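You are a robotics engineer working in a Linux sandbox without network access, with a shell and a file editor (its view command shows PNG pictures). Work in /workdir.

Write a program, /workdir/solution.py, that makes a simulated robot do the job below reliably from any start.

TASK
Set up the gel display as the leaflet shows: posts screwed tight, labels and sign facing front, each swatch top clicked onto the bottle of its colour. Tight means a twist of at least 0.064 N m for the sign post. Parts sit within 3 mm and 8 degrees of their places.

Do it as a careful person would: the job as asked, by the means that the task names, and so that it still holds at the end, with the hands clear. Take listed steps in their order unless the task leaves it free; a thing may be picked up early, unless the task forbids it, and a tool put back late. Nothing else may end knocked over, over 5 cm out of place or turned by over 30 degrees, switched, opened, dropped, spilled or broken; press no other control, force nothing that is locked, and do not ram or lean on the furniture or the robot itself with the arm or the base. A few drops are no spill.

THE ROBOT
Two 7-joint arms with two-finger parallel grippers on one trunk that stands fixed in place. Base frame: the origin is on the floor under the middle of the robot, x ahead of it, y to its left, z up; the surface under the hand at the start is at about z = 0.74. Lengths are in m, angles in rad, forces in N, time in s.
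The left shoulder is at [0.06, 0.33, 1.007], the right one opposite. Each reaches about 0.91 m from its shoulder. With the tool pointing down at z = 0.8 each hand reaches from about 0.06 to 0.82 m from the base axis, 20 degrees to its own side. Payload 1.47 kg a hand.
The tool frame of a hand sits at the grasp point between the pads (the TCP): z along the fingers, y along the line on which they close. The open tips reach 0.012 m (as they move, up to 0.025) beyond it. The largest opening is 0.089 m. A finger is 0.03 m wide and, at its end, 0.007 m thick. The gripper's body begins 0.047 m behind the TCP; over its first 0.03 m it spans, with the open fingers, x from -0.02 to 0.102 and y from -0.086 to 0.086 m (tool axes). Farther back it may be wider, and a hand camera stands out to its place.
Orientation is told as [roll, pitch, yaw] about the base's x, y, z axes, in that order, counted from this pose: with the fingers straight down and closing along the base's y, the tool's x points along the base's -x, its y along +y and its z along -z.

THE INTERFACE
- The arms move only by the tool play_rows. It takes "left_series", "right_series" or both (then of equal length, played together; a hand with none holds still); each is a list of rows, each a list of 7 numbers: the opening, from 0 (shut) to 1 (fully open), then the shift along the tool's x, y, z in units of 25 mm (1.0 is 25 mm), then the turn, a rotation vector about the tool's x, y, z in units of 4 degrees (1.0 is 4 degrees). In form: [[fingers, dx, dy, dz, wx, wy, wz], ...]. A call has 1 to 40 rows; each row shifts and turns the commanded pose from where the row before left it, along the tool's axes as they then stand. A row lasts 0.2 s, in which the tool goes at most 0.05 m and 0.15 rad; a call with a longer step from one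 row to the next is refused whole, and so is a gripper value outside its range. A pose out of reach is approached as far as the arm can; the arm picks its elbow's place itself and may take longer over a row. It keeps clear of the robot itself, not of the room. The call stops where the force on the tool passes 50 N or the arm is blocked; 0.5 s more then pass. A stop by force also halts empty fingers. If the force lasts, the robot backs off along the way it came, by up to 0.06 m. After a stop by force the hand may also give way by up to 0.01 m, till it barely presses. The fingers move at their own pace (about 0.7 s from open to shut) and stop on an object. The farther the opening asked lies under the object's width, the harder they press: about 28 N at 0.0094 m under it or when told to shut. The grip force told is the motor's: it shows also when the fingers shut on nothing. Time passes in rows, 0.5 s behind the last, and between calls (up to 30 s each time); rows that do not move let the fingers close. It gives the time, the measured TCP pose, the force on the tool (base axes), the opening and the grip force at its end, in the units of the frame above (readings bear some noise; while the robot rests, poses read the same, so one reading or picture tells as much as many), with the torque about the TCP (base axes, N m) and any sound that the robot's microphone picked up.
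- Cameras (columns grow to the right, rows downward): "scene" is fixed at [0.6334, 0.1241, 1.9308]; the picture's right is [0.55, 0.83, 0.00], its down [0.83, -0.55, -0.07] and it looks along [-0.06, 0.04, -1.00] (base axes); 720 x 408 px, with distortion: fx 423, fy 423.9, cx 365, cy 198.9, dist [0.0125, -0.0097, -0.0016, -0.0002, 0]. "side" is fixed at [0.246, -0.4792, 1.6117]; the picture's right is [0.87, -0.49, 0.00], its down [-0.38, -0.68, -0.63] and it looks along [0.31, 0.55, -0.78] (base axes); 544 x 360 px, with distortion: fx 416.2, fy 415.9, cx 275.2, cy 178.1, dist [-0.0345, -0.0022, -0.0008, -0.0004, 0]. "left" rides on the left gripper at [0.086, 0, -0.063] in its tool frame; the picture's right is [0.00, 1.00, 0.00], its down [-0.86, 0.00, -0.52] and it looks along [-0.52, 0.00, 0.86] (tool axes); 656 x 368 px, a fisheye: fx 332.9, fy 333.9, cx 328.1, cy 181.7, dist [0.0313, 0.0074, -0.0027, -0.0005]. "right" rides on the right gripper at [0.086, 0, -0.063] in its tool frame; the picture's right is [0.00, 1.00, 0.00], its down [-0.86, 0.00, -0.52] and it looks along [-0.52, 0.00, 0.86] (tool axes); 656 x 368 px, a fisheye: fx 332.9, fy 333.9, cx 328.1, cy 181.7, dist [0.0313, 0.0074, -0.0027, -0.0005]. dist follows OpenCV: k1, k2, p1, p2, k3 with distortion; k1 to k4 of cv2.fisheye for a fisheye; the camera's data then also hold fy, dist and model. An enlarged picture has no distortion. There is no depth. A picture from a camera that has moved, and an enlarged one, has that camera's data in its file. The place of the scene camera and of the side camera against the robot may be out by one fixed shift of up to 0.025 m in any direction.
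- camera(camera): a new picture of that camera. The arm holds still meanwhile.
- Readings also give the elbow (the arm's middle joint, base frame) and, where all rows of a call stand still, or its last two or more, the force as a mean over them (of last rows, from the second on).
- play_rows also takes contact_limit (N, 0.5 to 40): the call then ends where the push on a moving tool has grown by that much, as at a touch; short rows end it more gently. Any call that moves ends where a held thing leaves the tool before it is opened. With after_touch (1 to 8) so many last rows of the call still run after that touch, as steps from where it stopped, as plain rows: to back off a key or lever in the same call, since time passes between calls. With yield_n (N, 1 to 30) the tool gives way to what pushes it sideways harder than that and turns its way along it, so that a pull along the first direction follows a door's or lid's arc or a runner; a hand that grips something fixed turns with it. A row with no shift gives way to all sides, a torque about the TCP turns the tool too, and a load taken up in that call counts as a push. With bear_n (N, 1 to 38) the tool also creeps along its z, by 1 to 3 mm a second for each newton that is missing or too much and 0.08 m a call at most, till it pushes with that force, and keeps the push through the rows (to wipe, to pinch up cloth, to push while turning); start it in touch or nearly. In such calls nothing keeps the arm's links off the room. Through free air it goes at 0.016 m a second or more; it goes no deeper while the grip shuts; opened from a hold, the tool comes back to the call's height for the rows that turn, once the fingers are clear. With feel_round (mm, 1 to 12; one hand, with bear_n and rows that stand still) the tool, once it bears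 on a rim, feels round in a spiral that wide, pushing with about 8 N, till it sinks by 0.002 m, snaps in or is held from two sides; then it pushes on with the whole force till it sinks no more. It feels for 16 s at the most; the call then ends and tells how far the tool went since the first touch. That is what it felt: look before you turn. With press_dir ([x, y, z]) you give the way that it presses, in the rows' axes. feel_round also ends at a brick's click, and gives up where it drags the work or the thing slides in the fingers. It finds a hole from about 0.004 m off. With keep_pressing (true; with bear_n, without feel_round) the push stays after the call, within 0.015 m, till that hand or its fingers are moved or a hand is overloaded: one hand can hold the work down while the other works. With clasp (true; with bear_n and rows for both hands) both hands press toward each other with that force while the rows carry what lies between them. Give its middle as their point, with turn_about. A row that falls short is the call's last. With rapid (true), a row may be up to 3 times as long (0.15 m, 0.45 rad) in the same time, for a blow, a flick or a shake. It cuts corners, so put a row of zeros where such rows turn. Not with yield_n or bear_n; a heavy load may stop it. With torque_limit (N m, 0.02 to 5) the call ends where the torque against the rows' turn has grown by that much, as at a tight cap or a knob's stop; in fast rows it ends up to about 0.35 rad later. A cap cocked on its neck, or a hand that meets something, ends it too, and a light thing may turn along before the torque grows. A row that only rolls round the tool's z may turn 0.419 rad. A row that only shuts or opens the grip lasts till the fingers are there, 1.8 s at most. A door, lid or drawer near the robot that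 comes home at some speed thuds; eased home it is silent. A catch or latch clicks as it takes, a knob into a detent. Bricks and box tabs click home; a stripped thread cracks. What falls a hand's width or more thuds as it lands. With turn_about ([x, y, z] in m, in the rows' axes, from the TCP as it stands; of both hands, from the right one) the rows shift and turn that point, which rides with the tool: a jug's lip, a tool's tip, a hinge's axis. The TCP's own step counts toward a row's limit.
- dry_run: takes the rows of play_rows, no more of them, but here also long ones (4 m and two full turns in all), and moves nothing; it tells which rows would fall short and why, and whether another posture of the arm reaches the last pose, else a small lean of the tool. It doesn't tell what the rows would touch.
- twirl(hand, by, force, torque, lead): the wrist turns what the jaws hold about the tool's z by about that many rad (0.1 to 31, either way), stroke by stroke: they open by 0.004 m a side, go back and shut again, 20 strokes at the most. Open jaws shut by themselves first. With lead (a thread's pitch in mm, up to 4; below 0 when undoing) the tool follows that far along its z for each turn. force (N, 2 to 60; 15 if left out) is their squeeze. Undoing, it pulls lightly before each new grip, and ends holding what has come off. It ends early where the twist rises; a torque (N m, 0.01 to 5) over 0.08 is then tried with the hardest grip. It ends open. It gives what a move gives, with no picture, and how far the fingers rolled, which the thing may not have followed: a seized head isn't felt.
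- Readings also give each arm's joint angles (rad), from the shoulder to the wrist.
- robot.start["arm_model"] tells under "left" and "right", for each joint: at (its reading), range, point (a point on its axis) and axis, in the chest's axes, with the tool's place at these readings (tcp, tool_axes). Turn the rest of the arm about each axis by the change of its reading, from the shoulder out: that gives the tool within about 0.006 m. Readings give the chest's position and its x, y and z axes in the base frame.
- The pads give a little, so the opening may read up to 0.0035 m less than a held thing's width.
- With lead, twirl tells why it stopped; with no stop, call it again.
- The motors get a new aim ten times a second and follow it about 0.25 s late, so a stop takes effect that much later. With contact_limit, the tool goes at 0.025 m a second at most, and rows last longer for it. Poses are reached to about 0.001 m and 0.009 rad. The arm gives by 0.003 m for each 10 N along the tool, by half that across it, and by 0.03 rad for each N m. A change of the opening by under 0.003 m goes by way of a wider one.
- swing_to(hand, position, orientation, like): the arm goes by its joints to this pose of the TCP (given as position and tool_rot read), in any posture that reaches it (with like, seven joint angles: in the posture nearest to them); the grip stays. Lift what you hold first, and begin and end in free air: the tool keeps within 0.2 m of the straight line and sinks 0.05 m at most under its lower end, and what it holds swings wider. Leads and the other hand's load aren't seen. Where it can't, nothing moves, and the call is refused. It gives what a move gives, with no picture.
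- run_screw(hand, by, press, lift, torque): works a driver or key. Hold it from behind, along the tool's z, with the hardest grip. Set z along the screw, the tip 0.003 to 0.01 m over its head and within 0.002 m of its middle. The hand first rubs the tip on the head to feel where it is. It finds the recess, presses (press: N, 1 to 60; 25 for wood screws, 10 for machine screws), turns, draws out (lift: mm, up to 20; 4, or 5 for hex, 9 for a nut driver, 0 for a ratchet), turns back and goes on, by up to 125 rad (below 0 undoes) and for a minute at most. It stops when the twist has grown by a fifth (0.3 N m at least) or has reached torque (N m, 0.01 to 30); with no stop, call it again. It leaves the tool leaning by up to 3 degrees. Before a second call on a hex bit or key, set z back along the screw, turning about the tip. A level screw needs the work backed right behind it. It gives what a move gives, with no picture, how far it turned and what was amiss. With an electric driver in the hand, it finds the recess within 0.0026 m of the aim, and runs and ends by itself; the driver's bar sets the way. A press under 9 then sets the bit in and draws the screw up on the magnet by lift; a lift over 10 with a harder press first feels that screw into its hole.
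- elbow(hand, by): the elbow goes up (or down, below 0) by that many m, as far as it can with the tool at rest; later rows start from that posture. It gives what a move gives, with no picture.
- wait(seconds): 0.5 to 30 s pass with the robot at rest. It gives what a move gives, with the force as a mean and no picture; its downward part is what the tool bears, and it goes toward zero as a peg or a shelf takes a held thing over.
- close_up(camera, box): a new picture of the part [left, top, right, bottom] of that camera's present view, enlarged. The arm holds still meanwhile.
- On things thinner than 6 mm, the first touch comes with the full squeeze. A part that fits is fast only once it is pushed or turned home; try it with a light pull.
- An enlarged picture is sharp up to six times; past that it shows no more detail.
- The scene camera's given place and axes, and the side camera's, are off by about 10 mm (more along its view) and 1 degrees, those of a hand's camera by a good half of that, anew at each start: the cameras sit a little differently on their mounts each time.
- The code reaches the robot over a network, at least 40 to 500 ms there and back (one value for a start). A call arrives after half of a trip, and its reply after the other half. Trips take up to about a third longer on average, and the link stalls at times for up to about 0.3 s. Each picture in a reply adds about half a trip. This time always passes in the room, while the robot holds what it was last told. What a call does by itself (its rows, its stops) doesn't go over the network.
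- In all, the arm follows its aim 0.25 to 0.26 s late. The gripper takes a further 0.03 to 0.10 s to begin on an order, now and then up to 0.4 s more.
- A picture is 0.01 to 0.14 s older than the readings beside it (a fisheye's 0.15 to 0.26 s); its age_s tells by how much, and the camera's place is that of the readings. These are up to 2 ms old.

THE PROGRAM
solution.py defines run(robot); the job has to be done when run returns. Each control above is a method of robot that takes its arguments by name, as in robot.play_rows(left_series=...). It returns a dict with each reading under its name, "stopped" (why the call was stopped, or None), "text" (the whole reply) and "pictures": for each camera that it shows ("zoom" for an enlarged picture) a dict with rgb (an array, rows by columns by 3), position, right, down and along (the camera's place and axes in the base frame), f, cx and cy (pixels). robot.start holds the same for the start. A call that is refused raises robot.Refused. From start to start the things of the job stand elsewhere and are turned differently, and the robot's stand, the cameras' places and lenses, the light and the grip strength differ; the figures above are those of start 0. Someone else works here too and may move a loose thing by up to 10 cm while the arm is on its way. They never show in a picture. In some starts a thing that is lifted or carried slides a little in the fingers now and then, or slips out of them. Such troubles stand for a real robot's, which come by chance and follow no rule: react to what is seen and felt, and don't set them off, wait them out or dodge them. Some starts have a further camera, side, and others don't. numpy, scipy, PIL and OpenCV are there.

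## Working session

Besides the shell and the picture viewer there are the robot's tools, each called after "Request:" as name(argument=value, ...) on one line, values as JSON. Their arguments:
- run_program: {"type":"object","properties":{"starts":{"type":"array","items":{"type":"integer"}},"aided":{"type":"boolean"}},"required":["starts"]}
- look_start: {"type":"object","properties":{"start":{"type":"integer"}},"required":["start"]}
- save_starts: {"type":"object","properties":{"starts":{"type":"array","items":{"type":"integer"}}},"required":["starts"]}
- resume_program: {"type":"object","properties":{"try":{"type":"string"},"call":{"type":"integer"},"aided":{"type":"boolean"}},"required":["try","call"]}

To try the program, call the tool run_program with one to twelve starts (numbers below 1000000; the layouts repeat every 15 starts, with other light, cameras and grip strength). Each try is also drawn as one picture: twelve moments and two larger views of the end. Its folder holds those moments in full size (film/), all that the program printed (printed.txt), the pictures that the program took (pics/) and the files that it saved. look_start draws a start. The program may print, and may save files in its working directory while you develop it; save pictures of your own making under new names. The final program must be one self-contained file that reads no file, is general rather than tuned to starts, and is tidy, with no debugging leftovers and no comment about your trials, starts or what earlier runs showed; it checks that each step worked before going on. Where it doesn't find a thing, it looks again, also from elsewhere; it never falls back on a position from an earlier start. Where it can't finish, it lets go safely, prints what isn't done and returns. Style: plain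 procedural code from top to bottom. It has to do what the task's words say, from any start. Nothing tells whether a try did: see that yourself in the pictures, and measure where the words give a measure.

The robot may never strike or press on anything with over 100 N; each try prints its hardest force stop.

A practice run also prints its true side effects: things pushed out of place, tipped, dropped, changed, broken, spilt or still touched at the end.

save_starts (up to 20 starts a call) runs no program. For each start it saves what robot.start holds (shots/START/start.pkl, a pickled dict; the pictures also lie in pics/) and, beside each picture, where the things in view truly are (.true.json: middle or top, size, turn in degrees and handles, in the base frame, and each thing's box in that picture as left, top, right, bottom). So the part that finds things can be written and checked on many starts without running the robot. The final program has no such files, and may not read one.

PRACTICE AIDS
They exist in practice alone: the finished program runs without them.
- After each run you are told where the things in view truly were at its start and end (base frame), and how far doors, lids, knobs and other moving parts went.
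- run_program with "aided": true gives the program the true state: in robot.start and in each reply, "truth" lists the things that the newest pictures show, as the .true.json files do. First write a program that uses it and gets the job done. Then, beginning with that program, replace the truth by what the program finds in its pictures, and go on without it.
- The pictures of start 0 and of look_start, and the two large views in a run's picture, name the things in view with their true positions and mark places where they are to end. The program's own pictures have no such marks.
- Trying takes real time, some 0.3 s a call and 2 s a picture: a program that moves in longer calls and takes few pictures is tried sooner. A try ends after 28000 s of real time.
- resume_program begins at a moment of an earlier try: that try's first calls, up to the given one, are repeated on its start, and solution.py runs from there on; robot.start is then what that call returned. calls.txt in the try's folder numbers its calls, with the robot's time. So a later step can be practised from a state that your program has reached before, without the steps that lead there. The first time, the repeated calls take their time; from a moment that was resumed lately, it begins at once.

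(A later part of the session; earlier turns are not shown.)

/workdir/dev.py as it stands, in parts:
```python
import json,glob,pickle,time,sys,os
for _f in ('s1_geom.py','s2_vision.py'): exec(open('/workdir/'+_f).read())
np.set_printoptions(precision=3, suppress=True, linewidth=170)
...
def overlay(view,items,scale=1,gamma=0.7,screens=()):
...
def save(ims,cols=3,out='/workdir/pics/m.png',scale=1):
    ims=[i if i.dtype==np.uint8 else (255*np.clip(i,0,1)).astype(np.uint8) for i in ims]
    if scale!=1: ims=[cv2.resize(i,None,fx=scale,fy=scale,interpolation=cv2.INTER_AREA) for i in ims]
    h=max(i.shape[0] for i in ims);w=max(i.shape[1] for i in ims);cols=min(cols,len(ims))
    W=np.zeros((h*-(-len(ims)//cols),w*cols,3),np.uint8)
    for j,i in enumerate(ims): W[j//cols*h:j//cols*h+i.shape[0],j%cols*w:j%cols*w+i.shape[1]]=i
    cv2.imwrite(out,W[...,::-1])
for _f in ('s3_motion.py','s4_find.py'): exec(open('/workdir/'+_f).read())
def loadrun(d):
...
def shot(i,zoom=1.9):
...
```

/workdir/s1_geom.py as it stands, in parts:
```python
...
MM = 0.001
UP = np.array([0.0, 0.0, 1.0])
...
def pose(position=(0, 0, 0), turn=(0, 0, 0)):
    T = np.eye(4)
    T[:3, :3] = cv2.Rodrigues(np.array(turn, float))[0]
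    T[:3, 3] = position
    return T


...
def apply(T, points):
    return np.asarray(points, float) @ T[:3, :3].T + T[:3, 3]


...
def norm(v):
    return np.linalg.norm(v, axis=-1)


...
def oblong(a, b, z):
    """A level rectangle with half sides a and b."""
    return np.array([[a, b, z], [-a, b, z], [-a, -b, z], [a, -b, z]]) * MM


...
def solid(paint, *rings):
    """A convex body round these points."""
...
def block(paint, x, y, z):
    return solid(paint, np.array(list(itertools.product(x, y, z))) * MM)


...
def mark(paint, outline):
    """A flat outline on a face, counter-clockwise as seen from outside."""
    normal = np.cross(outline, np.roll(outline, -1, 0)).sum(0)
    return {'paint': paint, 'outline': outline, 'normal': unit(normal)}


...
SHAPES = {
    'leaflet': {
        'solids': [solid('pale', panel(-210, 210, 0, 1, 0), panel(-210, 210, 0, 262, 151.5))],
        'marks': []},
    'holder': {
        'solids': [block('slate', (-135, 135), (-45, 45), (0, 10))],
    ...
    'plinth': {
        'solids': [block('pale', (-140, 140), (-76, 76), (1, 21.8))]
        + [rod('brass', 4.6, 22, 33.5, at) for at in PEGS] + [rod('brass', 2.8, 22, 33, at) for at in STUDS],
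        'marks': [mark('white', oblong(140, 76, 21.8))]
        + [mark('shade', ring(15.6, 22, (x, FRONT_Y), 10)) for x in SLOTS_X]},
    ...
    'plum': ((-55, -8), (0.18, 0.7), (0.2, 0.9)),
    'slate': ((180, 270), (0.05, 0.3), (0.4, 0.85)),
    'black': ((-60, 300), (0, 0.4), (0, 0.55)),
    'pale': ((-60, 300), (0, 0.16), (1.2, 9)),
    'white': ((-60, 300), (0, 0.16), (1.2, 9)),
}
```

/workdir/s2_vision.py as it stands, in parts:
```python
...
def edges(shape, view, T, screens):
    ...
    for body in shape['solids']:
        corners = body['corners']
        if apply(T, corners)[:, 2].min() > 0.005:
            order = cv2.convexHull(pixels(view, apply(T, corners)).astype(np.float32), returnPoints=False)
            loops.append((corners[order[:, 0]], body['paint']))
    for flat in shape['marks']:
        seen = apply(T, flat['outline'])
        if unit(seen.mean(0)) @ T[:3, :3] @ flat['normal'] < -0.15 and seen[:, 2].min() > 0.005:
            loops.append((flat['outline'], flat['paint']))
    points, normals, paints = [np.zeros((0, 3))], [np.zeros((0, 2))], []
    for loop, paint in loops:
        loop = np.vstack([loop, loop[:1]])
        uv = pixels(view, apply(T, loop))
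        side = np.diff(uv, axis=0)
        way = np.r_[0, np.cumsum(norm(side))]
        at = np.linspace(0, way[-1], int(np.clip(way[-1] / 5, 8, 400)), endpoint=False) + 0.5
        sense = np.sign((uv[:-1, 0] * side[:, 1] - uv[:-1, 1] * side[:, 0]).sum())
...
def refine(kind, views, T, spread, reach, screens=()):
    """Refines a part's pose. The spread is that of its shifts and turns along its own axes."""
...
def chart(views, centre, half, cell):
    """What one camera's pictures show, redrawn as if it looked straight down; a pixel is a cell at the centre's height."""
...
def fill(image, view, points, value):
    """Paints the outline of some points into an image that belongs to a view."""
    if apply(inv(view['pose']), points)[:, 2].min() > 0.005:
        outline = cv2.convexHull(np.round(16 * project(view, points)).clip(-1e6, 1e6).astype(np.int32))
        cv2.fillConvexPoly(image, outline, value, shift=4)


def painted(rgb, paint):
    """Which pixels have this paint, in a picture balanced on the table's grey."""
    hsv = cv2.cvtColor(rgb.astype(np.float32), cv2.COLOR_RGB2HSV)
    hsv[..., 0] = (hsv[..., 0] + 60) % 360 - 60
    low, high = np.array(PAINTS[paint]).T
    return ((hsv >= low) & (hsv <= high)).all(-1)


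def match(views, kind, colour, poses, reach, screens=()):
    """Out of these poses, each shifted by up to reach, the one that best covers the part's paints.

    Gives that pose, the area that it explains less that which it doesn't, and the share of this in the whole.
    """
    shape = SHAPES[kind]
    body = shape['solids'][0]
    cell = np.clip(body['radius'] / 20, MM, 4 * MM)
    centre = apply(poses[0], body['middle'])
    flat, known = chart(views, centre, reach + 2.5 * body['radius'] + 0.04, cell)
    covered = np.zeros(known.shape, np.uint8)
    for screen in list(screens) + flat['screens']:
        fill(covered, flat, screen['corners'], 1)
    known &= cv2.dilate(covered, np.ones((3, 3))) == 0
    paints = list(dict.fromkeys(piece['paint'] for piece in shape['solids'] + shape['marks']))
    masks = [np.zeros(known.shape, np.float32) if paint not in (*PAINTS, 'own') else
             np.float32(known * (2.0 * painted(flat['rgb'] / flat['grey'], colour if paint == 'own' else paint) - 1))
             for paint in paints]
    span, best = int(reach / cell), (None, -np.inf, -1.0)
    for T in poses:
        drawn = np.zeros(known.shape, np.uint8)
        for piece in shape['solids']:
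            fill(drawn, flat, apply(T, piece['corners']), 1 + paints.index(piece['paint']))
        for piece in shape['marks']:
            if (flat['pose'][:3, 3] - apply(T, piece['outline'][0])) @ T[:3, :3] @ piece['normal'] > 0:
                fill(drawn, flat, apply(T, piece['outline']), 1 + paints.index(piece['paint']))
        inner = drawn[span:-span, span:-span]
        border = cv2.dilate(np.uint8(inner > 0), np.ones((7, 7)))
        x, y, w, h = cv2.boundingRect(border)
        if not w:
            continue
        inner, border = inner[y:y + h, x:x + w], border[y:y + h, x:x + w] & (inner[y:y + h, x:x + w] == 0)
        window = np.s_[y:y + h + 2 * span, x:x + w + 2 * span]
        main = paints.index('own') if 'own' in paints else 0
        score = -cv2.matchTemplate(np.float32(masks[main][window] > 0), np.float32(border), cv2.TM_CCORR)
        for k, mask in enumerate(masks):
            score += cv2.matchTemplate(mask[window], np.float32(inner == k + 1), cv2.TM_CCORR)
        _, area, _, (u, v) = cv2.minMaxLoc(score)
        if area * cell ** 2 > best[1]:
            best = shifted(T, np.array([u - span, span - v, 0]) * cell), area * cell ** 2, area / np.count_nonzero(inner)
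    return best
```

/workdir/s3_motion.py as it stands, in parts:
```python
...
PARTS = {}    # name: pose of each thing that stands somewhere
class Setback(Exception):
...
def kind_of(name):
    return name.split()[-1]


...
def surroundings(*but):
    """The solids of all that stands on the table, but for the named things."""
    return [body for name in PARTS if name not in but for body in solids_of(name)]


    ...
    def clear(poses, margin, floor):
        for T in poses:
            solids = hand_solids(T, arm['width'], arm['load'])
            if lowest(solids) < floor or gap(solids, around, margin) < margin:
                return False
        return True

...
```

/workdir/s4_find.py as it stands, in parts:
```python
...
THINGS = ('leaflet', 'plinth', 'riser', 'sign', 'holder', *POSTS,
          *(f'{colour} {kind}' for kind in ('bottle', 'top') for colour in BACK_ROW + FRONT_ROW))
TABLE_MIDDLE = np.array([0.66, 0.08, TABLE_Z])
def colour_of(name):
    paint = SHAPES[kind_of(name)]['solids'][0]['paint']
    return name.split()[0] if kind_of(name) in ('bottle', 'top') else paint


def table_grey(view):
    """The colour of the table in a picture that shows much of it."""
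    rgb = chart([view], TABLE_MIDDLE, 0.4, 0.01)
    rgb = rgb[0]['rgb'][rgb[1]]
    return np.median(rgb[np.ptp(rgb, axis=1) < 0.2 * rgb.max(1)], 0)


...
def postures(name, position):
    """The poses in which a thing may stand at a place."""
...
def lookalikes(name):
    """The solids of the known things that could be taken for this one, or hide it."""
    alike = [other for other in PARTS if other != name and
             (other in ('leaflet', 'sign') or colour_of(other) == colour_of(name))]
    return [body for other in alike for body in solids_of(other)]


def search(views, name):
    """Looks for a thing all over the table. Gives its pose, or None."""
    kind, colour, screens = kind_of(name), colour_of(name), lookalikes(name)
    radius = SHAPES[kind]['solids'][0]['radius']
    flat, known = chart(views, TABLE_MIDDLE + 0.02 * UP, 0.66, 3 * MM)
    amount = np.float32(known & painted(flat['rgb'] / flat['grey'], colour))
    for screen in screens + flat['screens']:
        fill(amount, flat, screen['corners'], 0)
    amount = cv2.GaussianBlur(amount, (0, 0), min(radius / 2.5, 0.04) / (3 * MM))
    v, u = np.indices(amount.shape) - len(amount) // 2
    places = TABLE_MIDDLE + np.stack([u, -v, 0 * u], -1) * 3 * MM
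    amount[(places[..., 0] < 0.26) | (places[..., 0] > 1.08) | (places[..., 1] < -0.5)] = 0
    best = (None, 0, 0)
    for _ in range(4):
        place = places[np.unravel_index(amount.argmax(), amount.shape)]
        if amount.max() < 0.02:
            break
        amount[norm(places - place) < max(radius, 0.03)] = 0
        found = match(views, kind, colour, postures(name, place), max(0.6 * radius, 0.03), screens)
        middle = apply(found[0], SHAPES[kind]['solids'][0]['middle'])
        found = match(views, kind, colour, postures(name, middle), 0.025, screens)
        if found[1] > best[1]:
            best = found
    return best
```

View /workdir/pics/m.png

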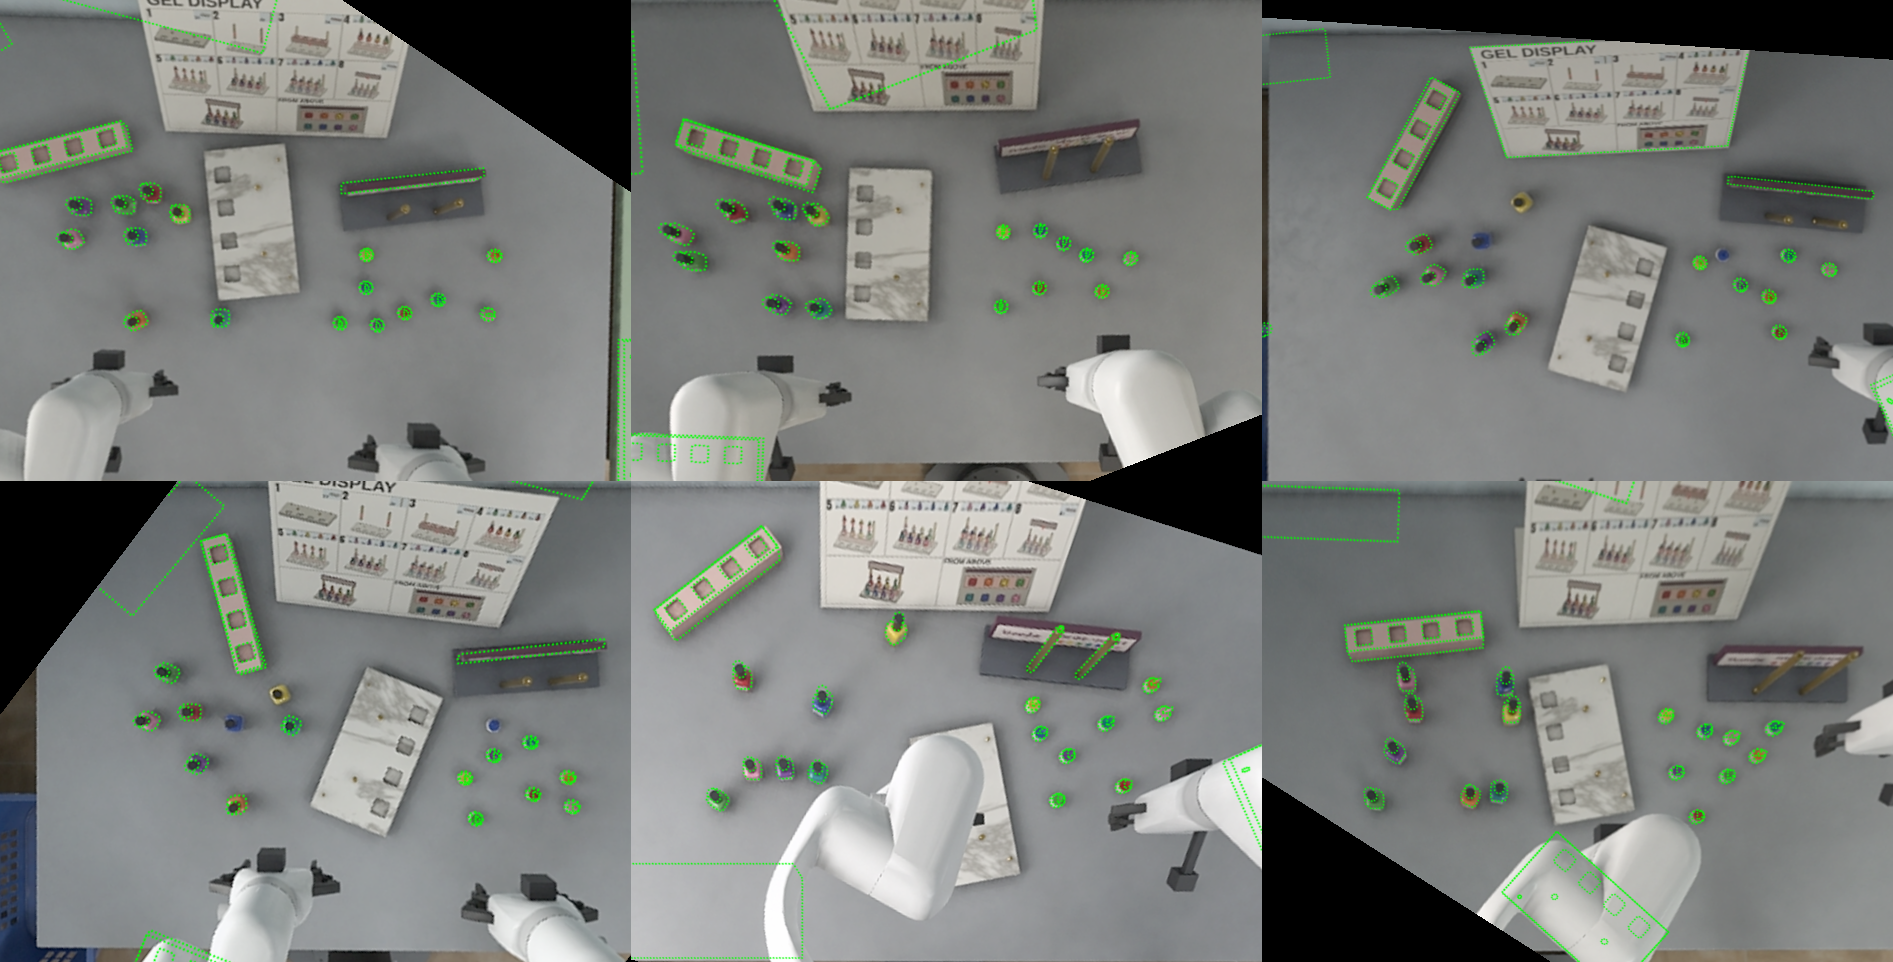

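```bash
cd /workdir; cat > t16.py <<'E'
from dev import *
ims=[]
COL={'pale':(1,1,1),'slate':(0,.5,.5),'rose':(1,.6,.6),'plum':(.6,0,.4),'brass':(.7,.5,0),'black':(.15,.15,.3),'red':(1,0,0),'orange':(1,.5,0),'yellow':(1,1,0),'green':(0,1,0),'teal':(0,1,1),'blue':(0,0,1),'purple':(.6,0,1),'pink':(1,.4,.8)}
for k in (0,1,8,13):
    V=loadrun(f'runs/015_start{k}')[:6]
    f,kn=chart(V,TABLE_MIDDLE,.6,.0015);g=table_grey(f);print(g)
    rgb=cv2.GaussianBlur(f['rgb'],(0,0),.7)/g;im=np.zeros_like(rgb)
    for p,c in COL.items(): im[painted(rgb,p)]=c
    ims.append(np.rot90(im)[60:-120])
save(ims,2)
E
python3 t16.py
```

```text
[0.361 0.367 0.363]
[0.34  0.342 0.331]
[0.42  0.408 0.408]
[0.401 0.399 0.382]
```

View /workdir/pics/m.png

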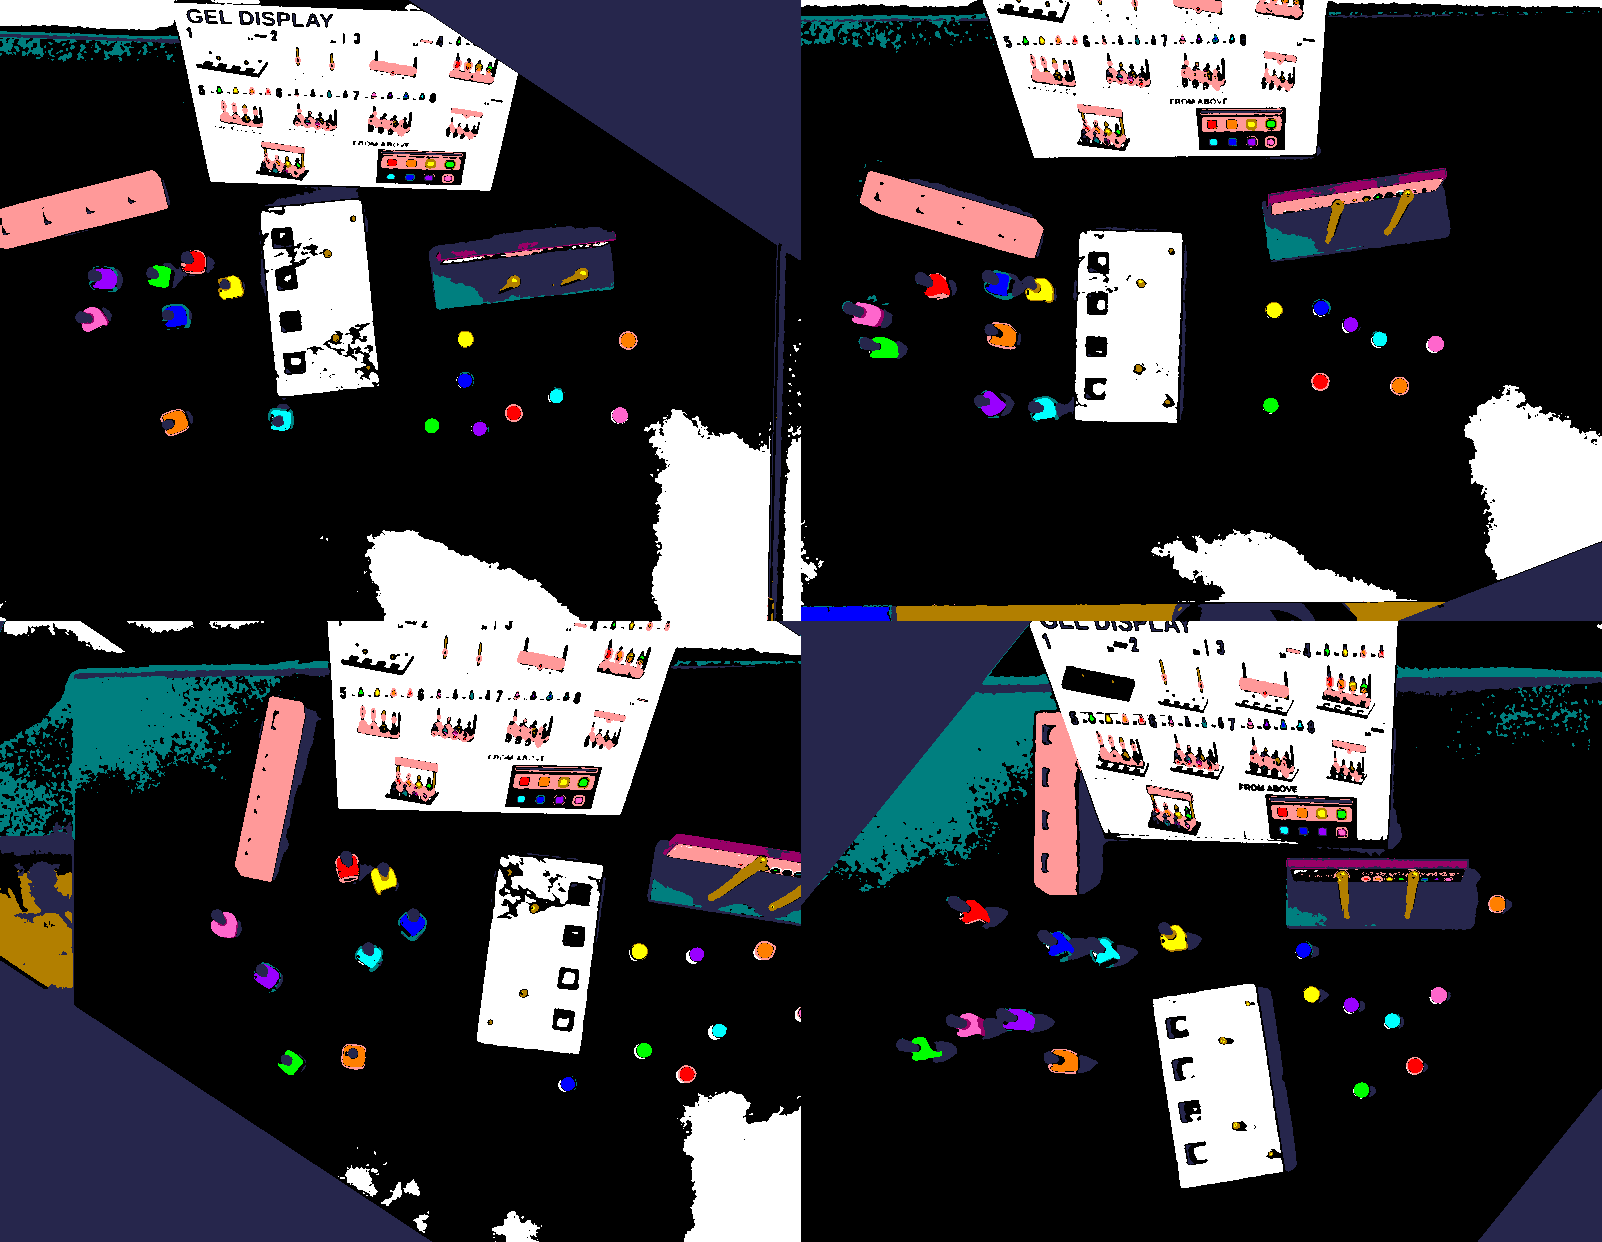

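```bash
cd /workdir; python3 - <<'E'
s=open('s1_geom.py').read()
s=s.replace("""    'slate': ((180, 270), (0.05, 0.3), (0.4, 0.85)),
    'black': ((-60, 300), (0, 0.4), (0, 0.55)),
    'pale': ((-60, 300), (0, 0.16), (1.2, 9)),
    'white': ((-60, 300), (0, 0.16), (1.2, 9)),
""","""    'slate': ((-60, 300), (0, 0.3), (0.25, 0.67)),
    'black': ((-60, 300), (0, 0.5), (0, 0.5)),
    'cream': ((10, 75), (0.025, 0.2), (1.2, 9)),
    'white': ((-60, 300), (0, 0.25), (0.7, 9)),
""")
s=s.replace("solid('pale', panel","solid('cream', panel").replace("block('pale'","block('cream'").replace("mark('white', oblong(140","mark('cream', oblong(140")
open('s1_geom.py','w').write(s)
s=open('s2_vision.py').read()
s=s.replace("""            loops.append((flat['outline'], flat['paint']))""","""            loops.append((flat['outline'], 'white' if flat['paint'] == 'cream' else flat['paint']))""")
s=s.replace("""        main = paints.index('own') if 'own' in paints else 0
        score = -cv2.matchTemplate(np.float32(masks[main][window] > 0), np.float32(border), cv2.TM_CCORR)
""","""        score = -cv2.matchTemplate(np.float32(foreign[window]), np.float32(border), cv2.TM_CCORR)
""")
s=s.replace("""    span, best = int(""","""    foreign = masks[paints.index('own') if 'own' in paints else 0] > 0
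    span, best = int(""")
open('s2_vision.py','w').write(s)
s=open('s4_find.py').read()
a=s.index("        if found[1] > best[1]:")
s=s[:a]+'''        T, area, share = found
        if radius > 0.1:
            T, share = refine(kind, views, T, (0.01, 0.01, 0, 0, 0, 0.05), 0.015, surroundings(name))
            area *= share ** 3
        if area > best[1]:
            best = T, area, share
    return best
'''
open('s4_find.py','w').write(s)
E
cat > t15.py <<'E'
from dev import *
ims=[]
for r in sys.argv[1:]:
    if r.isdigit(): v=shot(int(r))
    else: v=chart([v for v in loadrun('runs/'+r) if v['camera']=='scene'][:6],TABLE_MIDDLE,.7,.0012)[0]
    v['grey']=table_grey(v);PARTS.clear();t0=time.time();out=[]
    for n in THINGS:
        T,a,s=search([v],n)
        if T is not None and s>0.1: PARTS[n]=T
        out.append(f"{n[:3]}{n.split()[-1][0]}:{s:.2f}")
    print(r,round(time.time()-t0),' '.join(out))
    im=overlay(v,[(kind_of(n),T) for n,T in PARTS.items()])
    w=dict(v,rgb=im.astype('f4')/255);ims.append(np.rot90(chart([w],TABLE_MIDDLE,.6,.0014)[0]['rgb'])[80:-150])
save(ims,2)
E
python3 t15.py 015_start{0,1,8,13}
```

```text
015_start0 6 leal:0.82 plip:1.00 risr:0.98 sigs:0.99 holh:1.00 firp:0.00 secp:0.00 redb:0.40 orab:0.39 yelb:0.30 greb:0.43 teab:0.32 blub:0.45 purb:0.53 pinb:0.53 redt:0.48 orat:0.51 yelt:0.64 gret:0.61 teat:0.42 blut:0.50 purt:0.47 pint:0.68
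015_start1 7 leal:0.99 plip:1.00 risr:0.90 sigs:0.96 holh:1.00 firp:0.00 secp:0.00 redb:0.40 orab:0.46 yelb:0.48 greb:0.62 teab:0.48 blub:0.58 purb:0.46 pinb:0.49 redt:0.55 orat:0.59 yelt:0.62 gret:0.66 teat:0.50 blut:0.50 purt:0.50 pint:0.73
015_start8 6 leal:0.94 plip:0.78 risr:1.00 sigs:0.94 holh:1.00 firp:0.00 secp:0.00 redb:0.34 orab:0.42 yelb:0.30 greb:0.48 teab:0.45 blub:0.40 purb:0.52 pinb:0.58 redt:0.45 orat:0.47 yelt:0.57 gret:0.54 teat:0.38 blut:0.43 purt:0.39 pint:0.62
015_start13 7 leal:0.94 plip:0.79 risr:0.99 sigs:0.96 holh:0.95 firp:0.21 secp:0.22 redb:0.39 orab:0.47 yelb:0.39 greb:0.33 teab:0.46 blub:0.27 purb:0.66 pinb:0.26 redt:0.61 orat:0.56 yelt:0.63 gret:0.68 teat:0.60 blut:0.43 purt:0.55 pint:0.76
```

View /workdir/pics/m.png

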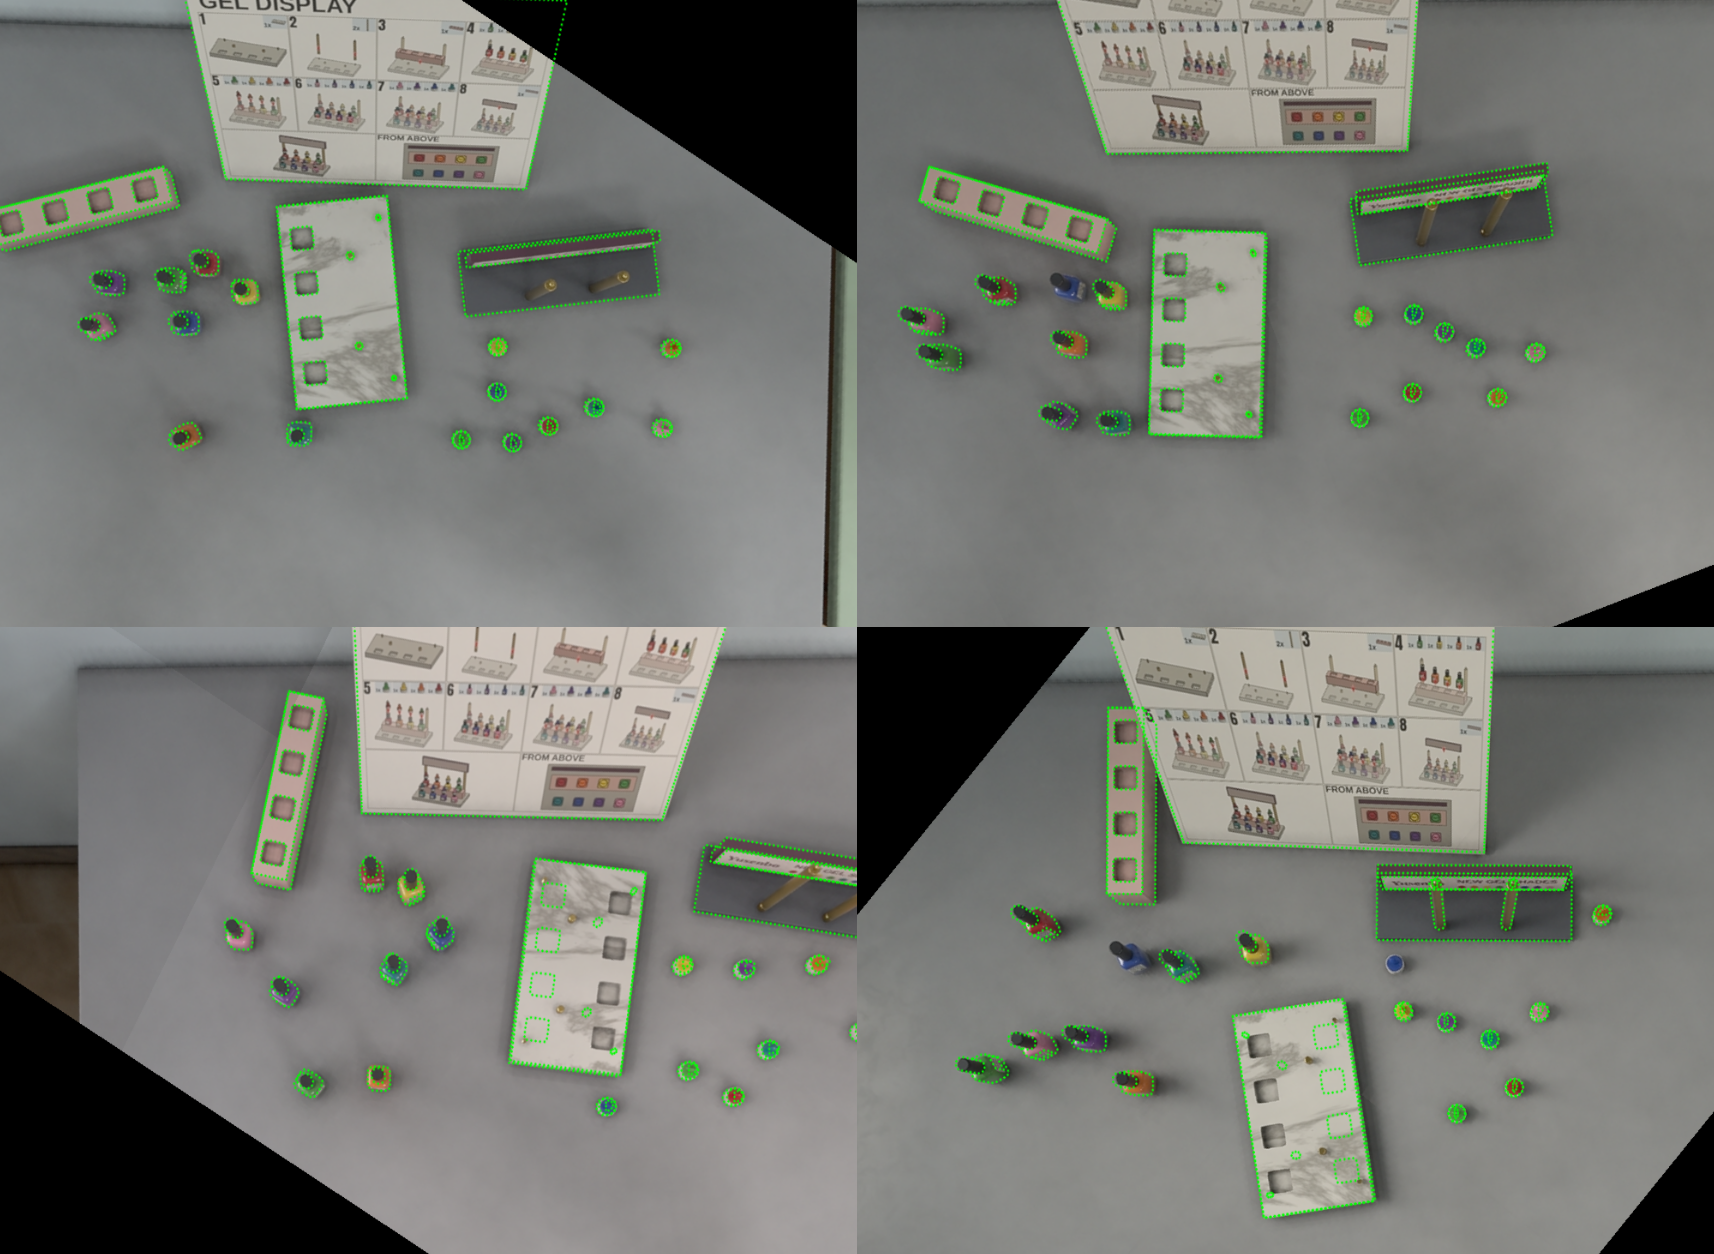

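```bash
cd /workdir; python3 - <<'E'
s=open('s1_geom.py').read()
s=s.replace("""    'white': ((-60""","""    'grey': ((-60, 300), (0, 0.15), (0.6, 9)),
    'white': ((-60""")
open('s1_geom.py','w').write(s)
s=open('s4_find.py').read()
a=s.index("def search(")
s=s[:a]+'''def sightings(views, name):
    """The places on the table that show most of a thing's paint."""
    cell, radius = 3 * MM, SHAPES[kind_of(name)]['solids'][0]['radius']
    flat, known = chart(views, TABLE_MIDDLE + 0.02 * UP, 0.66, cell)
    table = np.uint8(known & painted(flat['rgb'] / flat['grey'], 'grey'))
    table = cv2.morphologyEx(cv2.morphologyEx(table, cv2.MORPH_OPEN, np.ones((11, 11))), cv2.MORPH_CLOSE, np.ones((61, 61)))
    amount = np.float32(known & table & painted(flat['rgb'] / flat['grey'], colour_of(name)))
    for screen in lookalikes(name) + flat['screens']:
        fill(amount, flat, screen['corners'], 0)
    amount = cv2.GaussianBlur(amount, (0, 0), min(radius / 2.5, 0.04) / cell)
    v, u = np.indices(amount.shape) - len(amount) // 2
    places = TABLE_MIDDLE + np.stack([u, -v, 0 * u], -1) * cell
    amount[(places[..., 0] < 0.2) | (places[..., 0] > 1.1) | (places[..., 1] < -0.52)] = 0
    found = []
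    while len(found) < 4 and amount.max() > 0.01:
        found.append(places[np.unravel_index(amount.argmax(), amount.shape)])
        amount[norm(places - found[-1]) < max(radius, 0.03)] = 0
    return found


def search(views, name):
    """Looks for a thing all over the table. Gives its pose, or None."""
    kind, body = kind_of(name), SHAPES[kind_of(name)]['solids'][0]
    best = (None, 0, 0)
    for place in sightings(views, name):
        for reach in (max(0.6 * body['radius'], 0.03), 0.025):
            T, area, share = match(views, kind, colour_of(name), postures(name, place), reach, lookalikes(name))
            place = apply(T, body['middle'])
        if body['radius'] > 0.1:
            fits = [refine(kind, views, T @ pose(turn=(0, 0, turn)), (0.01, 0.01, 0, 0, 0, 0.05), 0.015, surroundings(name))
                    for turn in ((0, np.pi) if kind == 'plinth' else (0,))]
            T, share = max(fits, key=lambda fit: fit[1])
            area *= share ** 3
        if area > best[1]:
            best = T, area, share
    return best
'''
open('s4_find.py','w').write(s)
E
python3 t15.py 015_start{0,1,8,13}
```

```text
015_start0 7 leal:0.82 plip:1.00 risr:0.98 sigs:0.99 holh:1.00 firp:0.00 secp:0.00 redb:0.40 orab:0.39 yelb:0.30 greb:0.43 teab:0.32 blub:0.45 purb:0.53 pinb:0.53 redt:0.48 orat:0.51 yelt:0.64 gret:0.61 teat:0.42 blut:0.50 purt:0.47 pint:0.68
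015_start1 7 leal:0.99 plip:1.00 risr:0.90 sigs:0.96 holh:1.00 firp:0.00 secp:0.00 redb:0.40 orab:0.46 yelb:0.48 greb:0.62 teab:0.48 blub:0.35 purb:0.46 pinb:0.49 redt:0.55 orat:0.59 yelt:0.62 gret:0.66 teat:0.50 blut:0.38 purt:0.50 pint:0.73
015_start8 7 leal:0.94 plip:1.00 risr:1.00 sigs:0.94 holh:1.00 firp:0.00 secp:0.00 redb:0.34 orab:0.42 yelb:0.30 greb:0.48 teab:0.45 blub:0.40 purb:0.52 pinb:0.58 redt:0.45 orat:0.47 yelt:0.57 gret:0.54 teat:0.38 blut:0.43 purt:0.39 pint:0.61
015_start13 7 leal:0.94 plip:1.00 risr:0.99 sigs:0.96 holh:0.95 firp:0.21 secp:0.22 redb:0.39 orab:0.47 yelb:0.39 greb:0.33 teab:0.46 blub:0.27 purb:0.66 pinb:0.26 redt:0.61 orat:0.56 yelt:0.63 gret:0.68 teat:0.60 blut:0.40 purt:0.55 pint:0.76
```

View /workdir/pics/m.png

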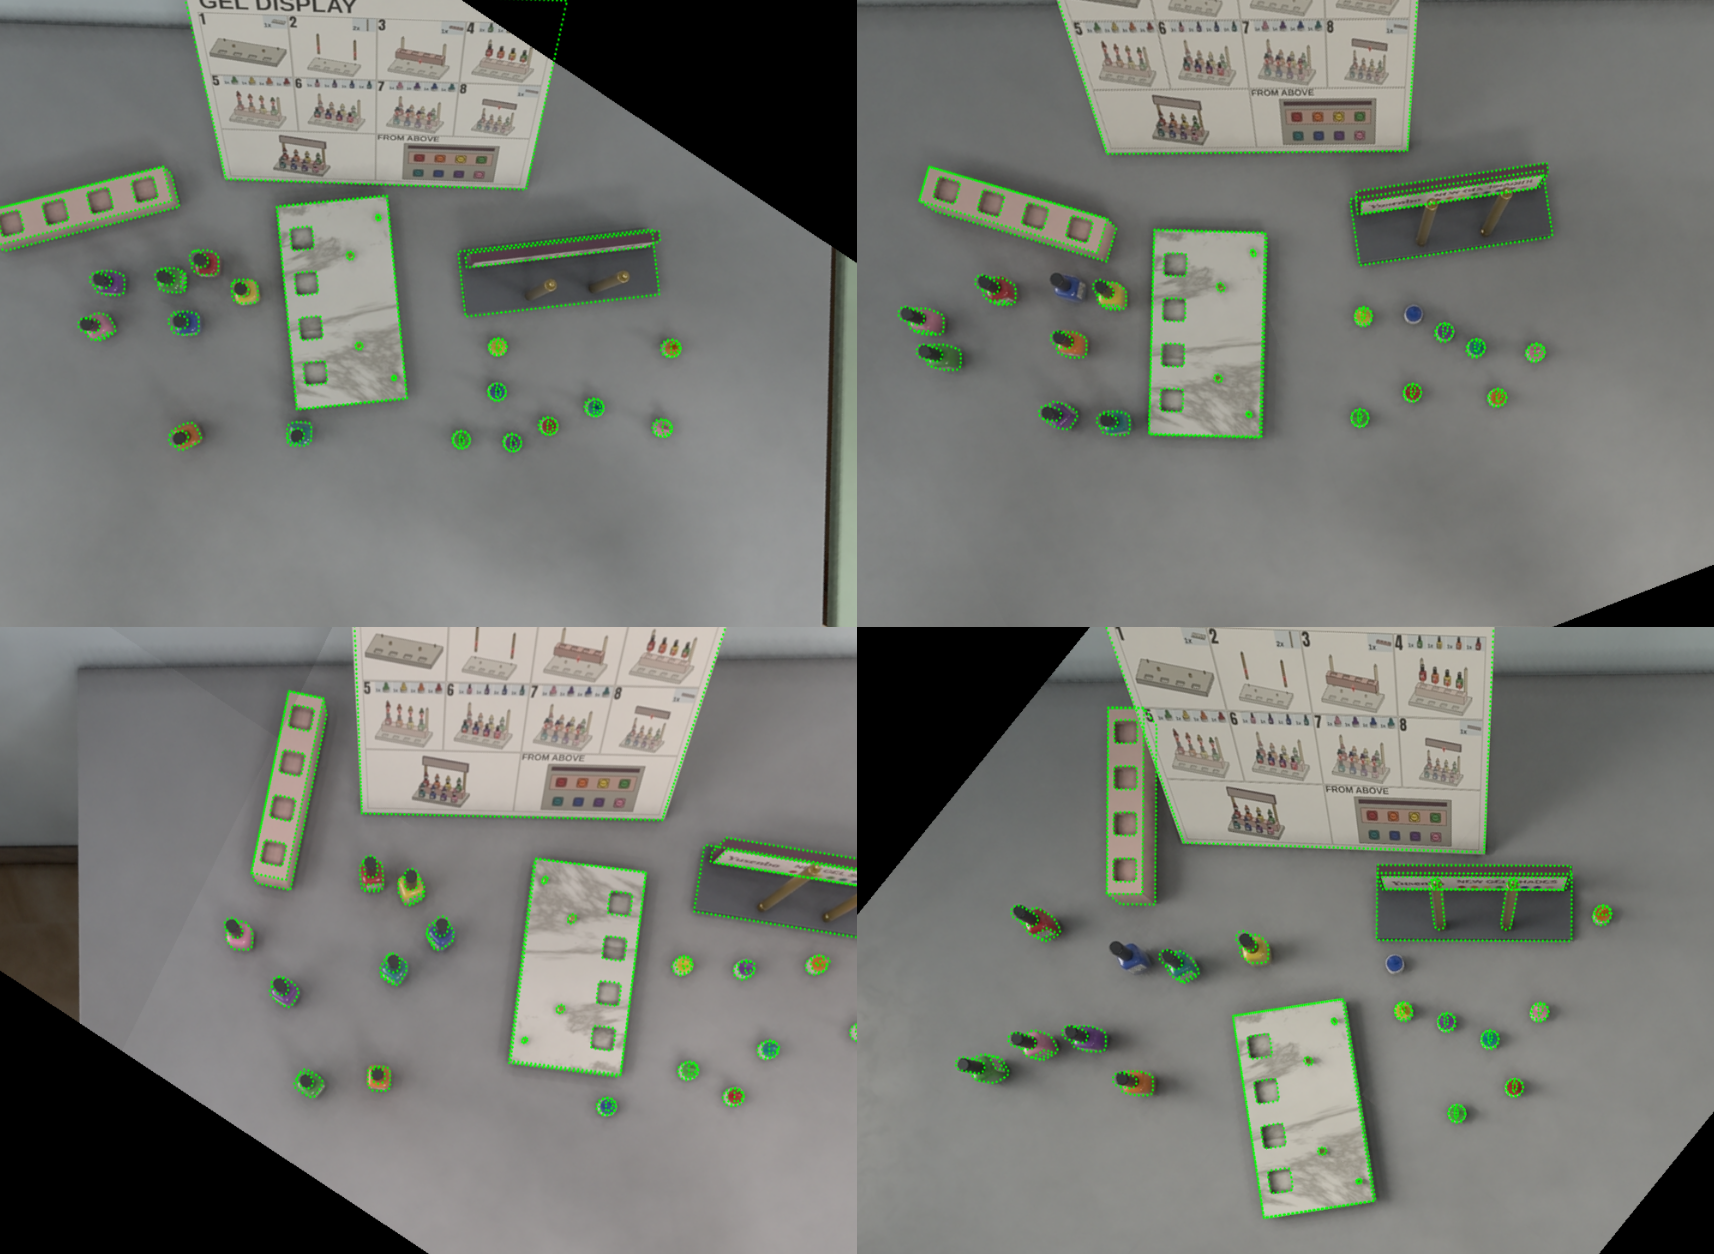

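```bash
cd /workdir; python3 - <<'E'
s=open('s2_vision.py').read()
s=s.replace("cell = np.clip(body['radius'] / 20, MM, 4 * MM)","cell = 3 * MM if body['radius'] > 0.1 else MM")
open('s2_vision.py','w').write(s)
E
cat > t17.py <<'E'
from dev import *
ims=[]
for r in ('015_start1','015_start13'):
    v=chart([v for v in loadrun('runs/'+r) if v['camera']=='scene'][:6],TABLE_MIDDLE,.7,.0012)[0];v['grey']=table_grey(v)
    flat,known=chart([v],TABLE_MIDDLE+.02*UP,.66,.003)
    t=np.uint8(known & painted(flat['rgb'] / flat['grey'], 'grey'))
    t2=cv2.morphologyEx(cv2.morphologyEx(t, cv2.MORPH_OPEN, np.ones((11, 11))), cv2.MORPH_CLOSE, np.ones((61, 61)))
    ims+=[np.rot90(x) for x in (flat['rgb'],flat['rgb']*t[...,None],flat['rgb']*t2[...,None])]
    PARTS.clear()
    for n in THINGS[:7]:
        T,a,s=search([v],n);PARTS[n]=T;print(n,a,s,T is not None and T[:3,3])
        if T is None: del PARTS[n]
save(ims,3)
E
python3 t17.py
```

```text
leaflet 0.07539175437772035 0.989247311827957 [0.935 0.119 0.74 ]
plinth 0.032643 1.0 [0.677 0.186 0.74 ]
riser 0.009865914537481297 0.9003436426116839 [0.84  0.443 0.74 ]
sign 0.004604960219478737 0.9629629629629629 [ 0.872 -0.147  0.74 ]
holder 0.014742 1.0 [ 0.841 -0.151  0.74 ]
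first post 0.000584 0.4530643910007758 [0.185 0.419 0.74 ]
second post 0.0008039999999999999 0.6054216867469879 [0.199 0.427 0.74 ]
leaflet 0.04813726504987583 0.9399293286219081 [0.839 0.012 0.74 ]
plinth 0.030114000000000002 1.0 [0.472 0.051 0.74 ]
riser 0.010473758609967992 0.9925925925925926 [0.884 0.285 0.74 ]
sign 0.003680753543667123 0.9629629629629629 [ 0.786 -0.184  0.74 ]
holder 0.012725687930554855 0.961038961038961 [ 0.754 -0.184  0.74 ]
first post 0.00041099993896484376 0.42634848440336487 [ 0.728 -0.229  0.75 ]
second post 0.0003999999389648437 0.4206098201523068 [ 0.728 -0.138  0.75 ]
```

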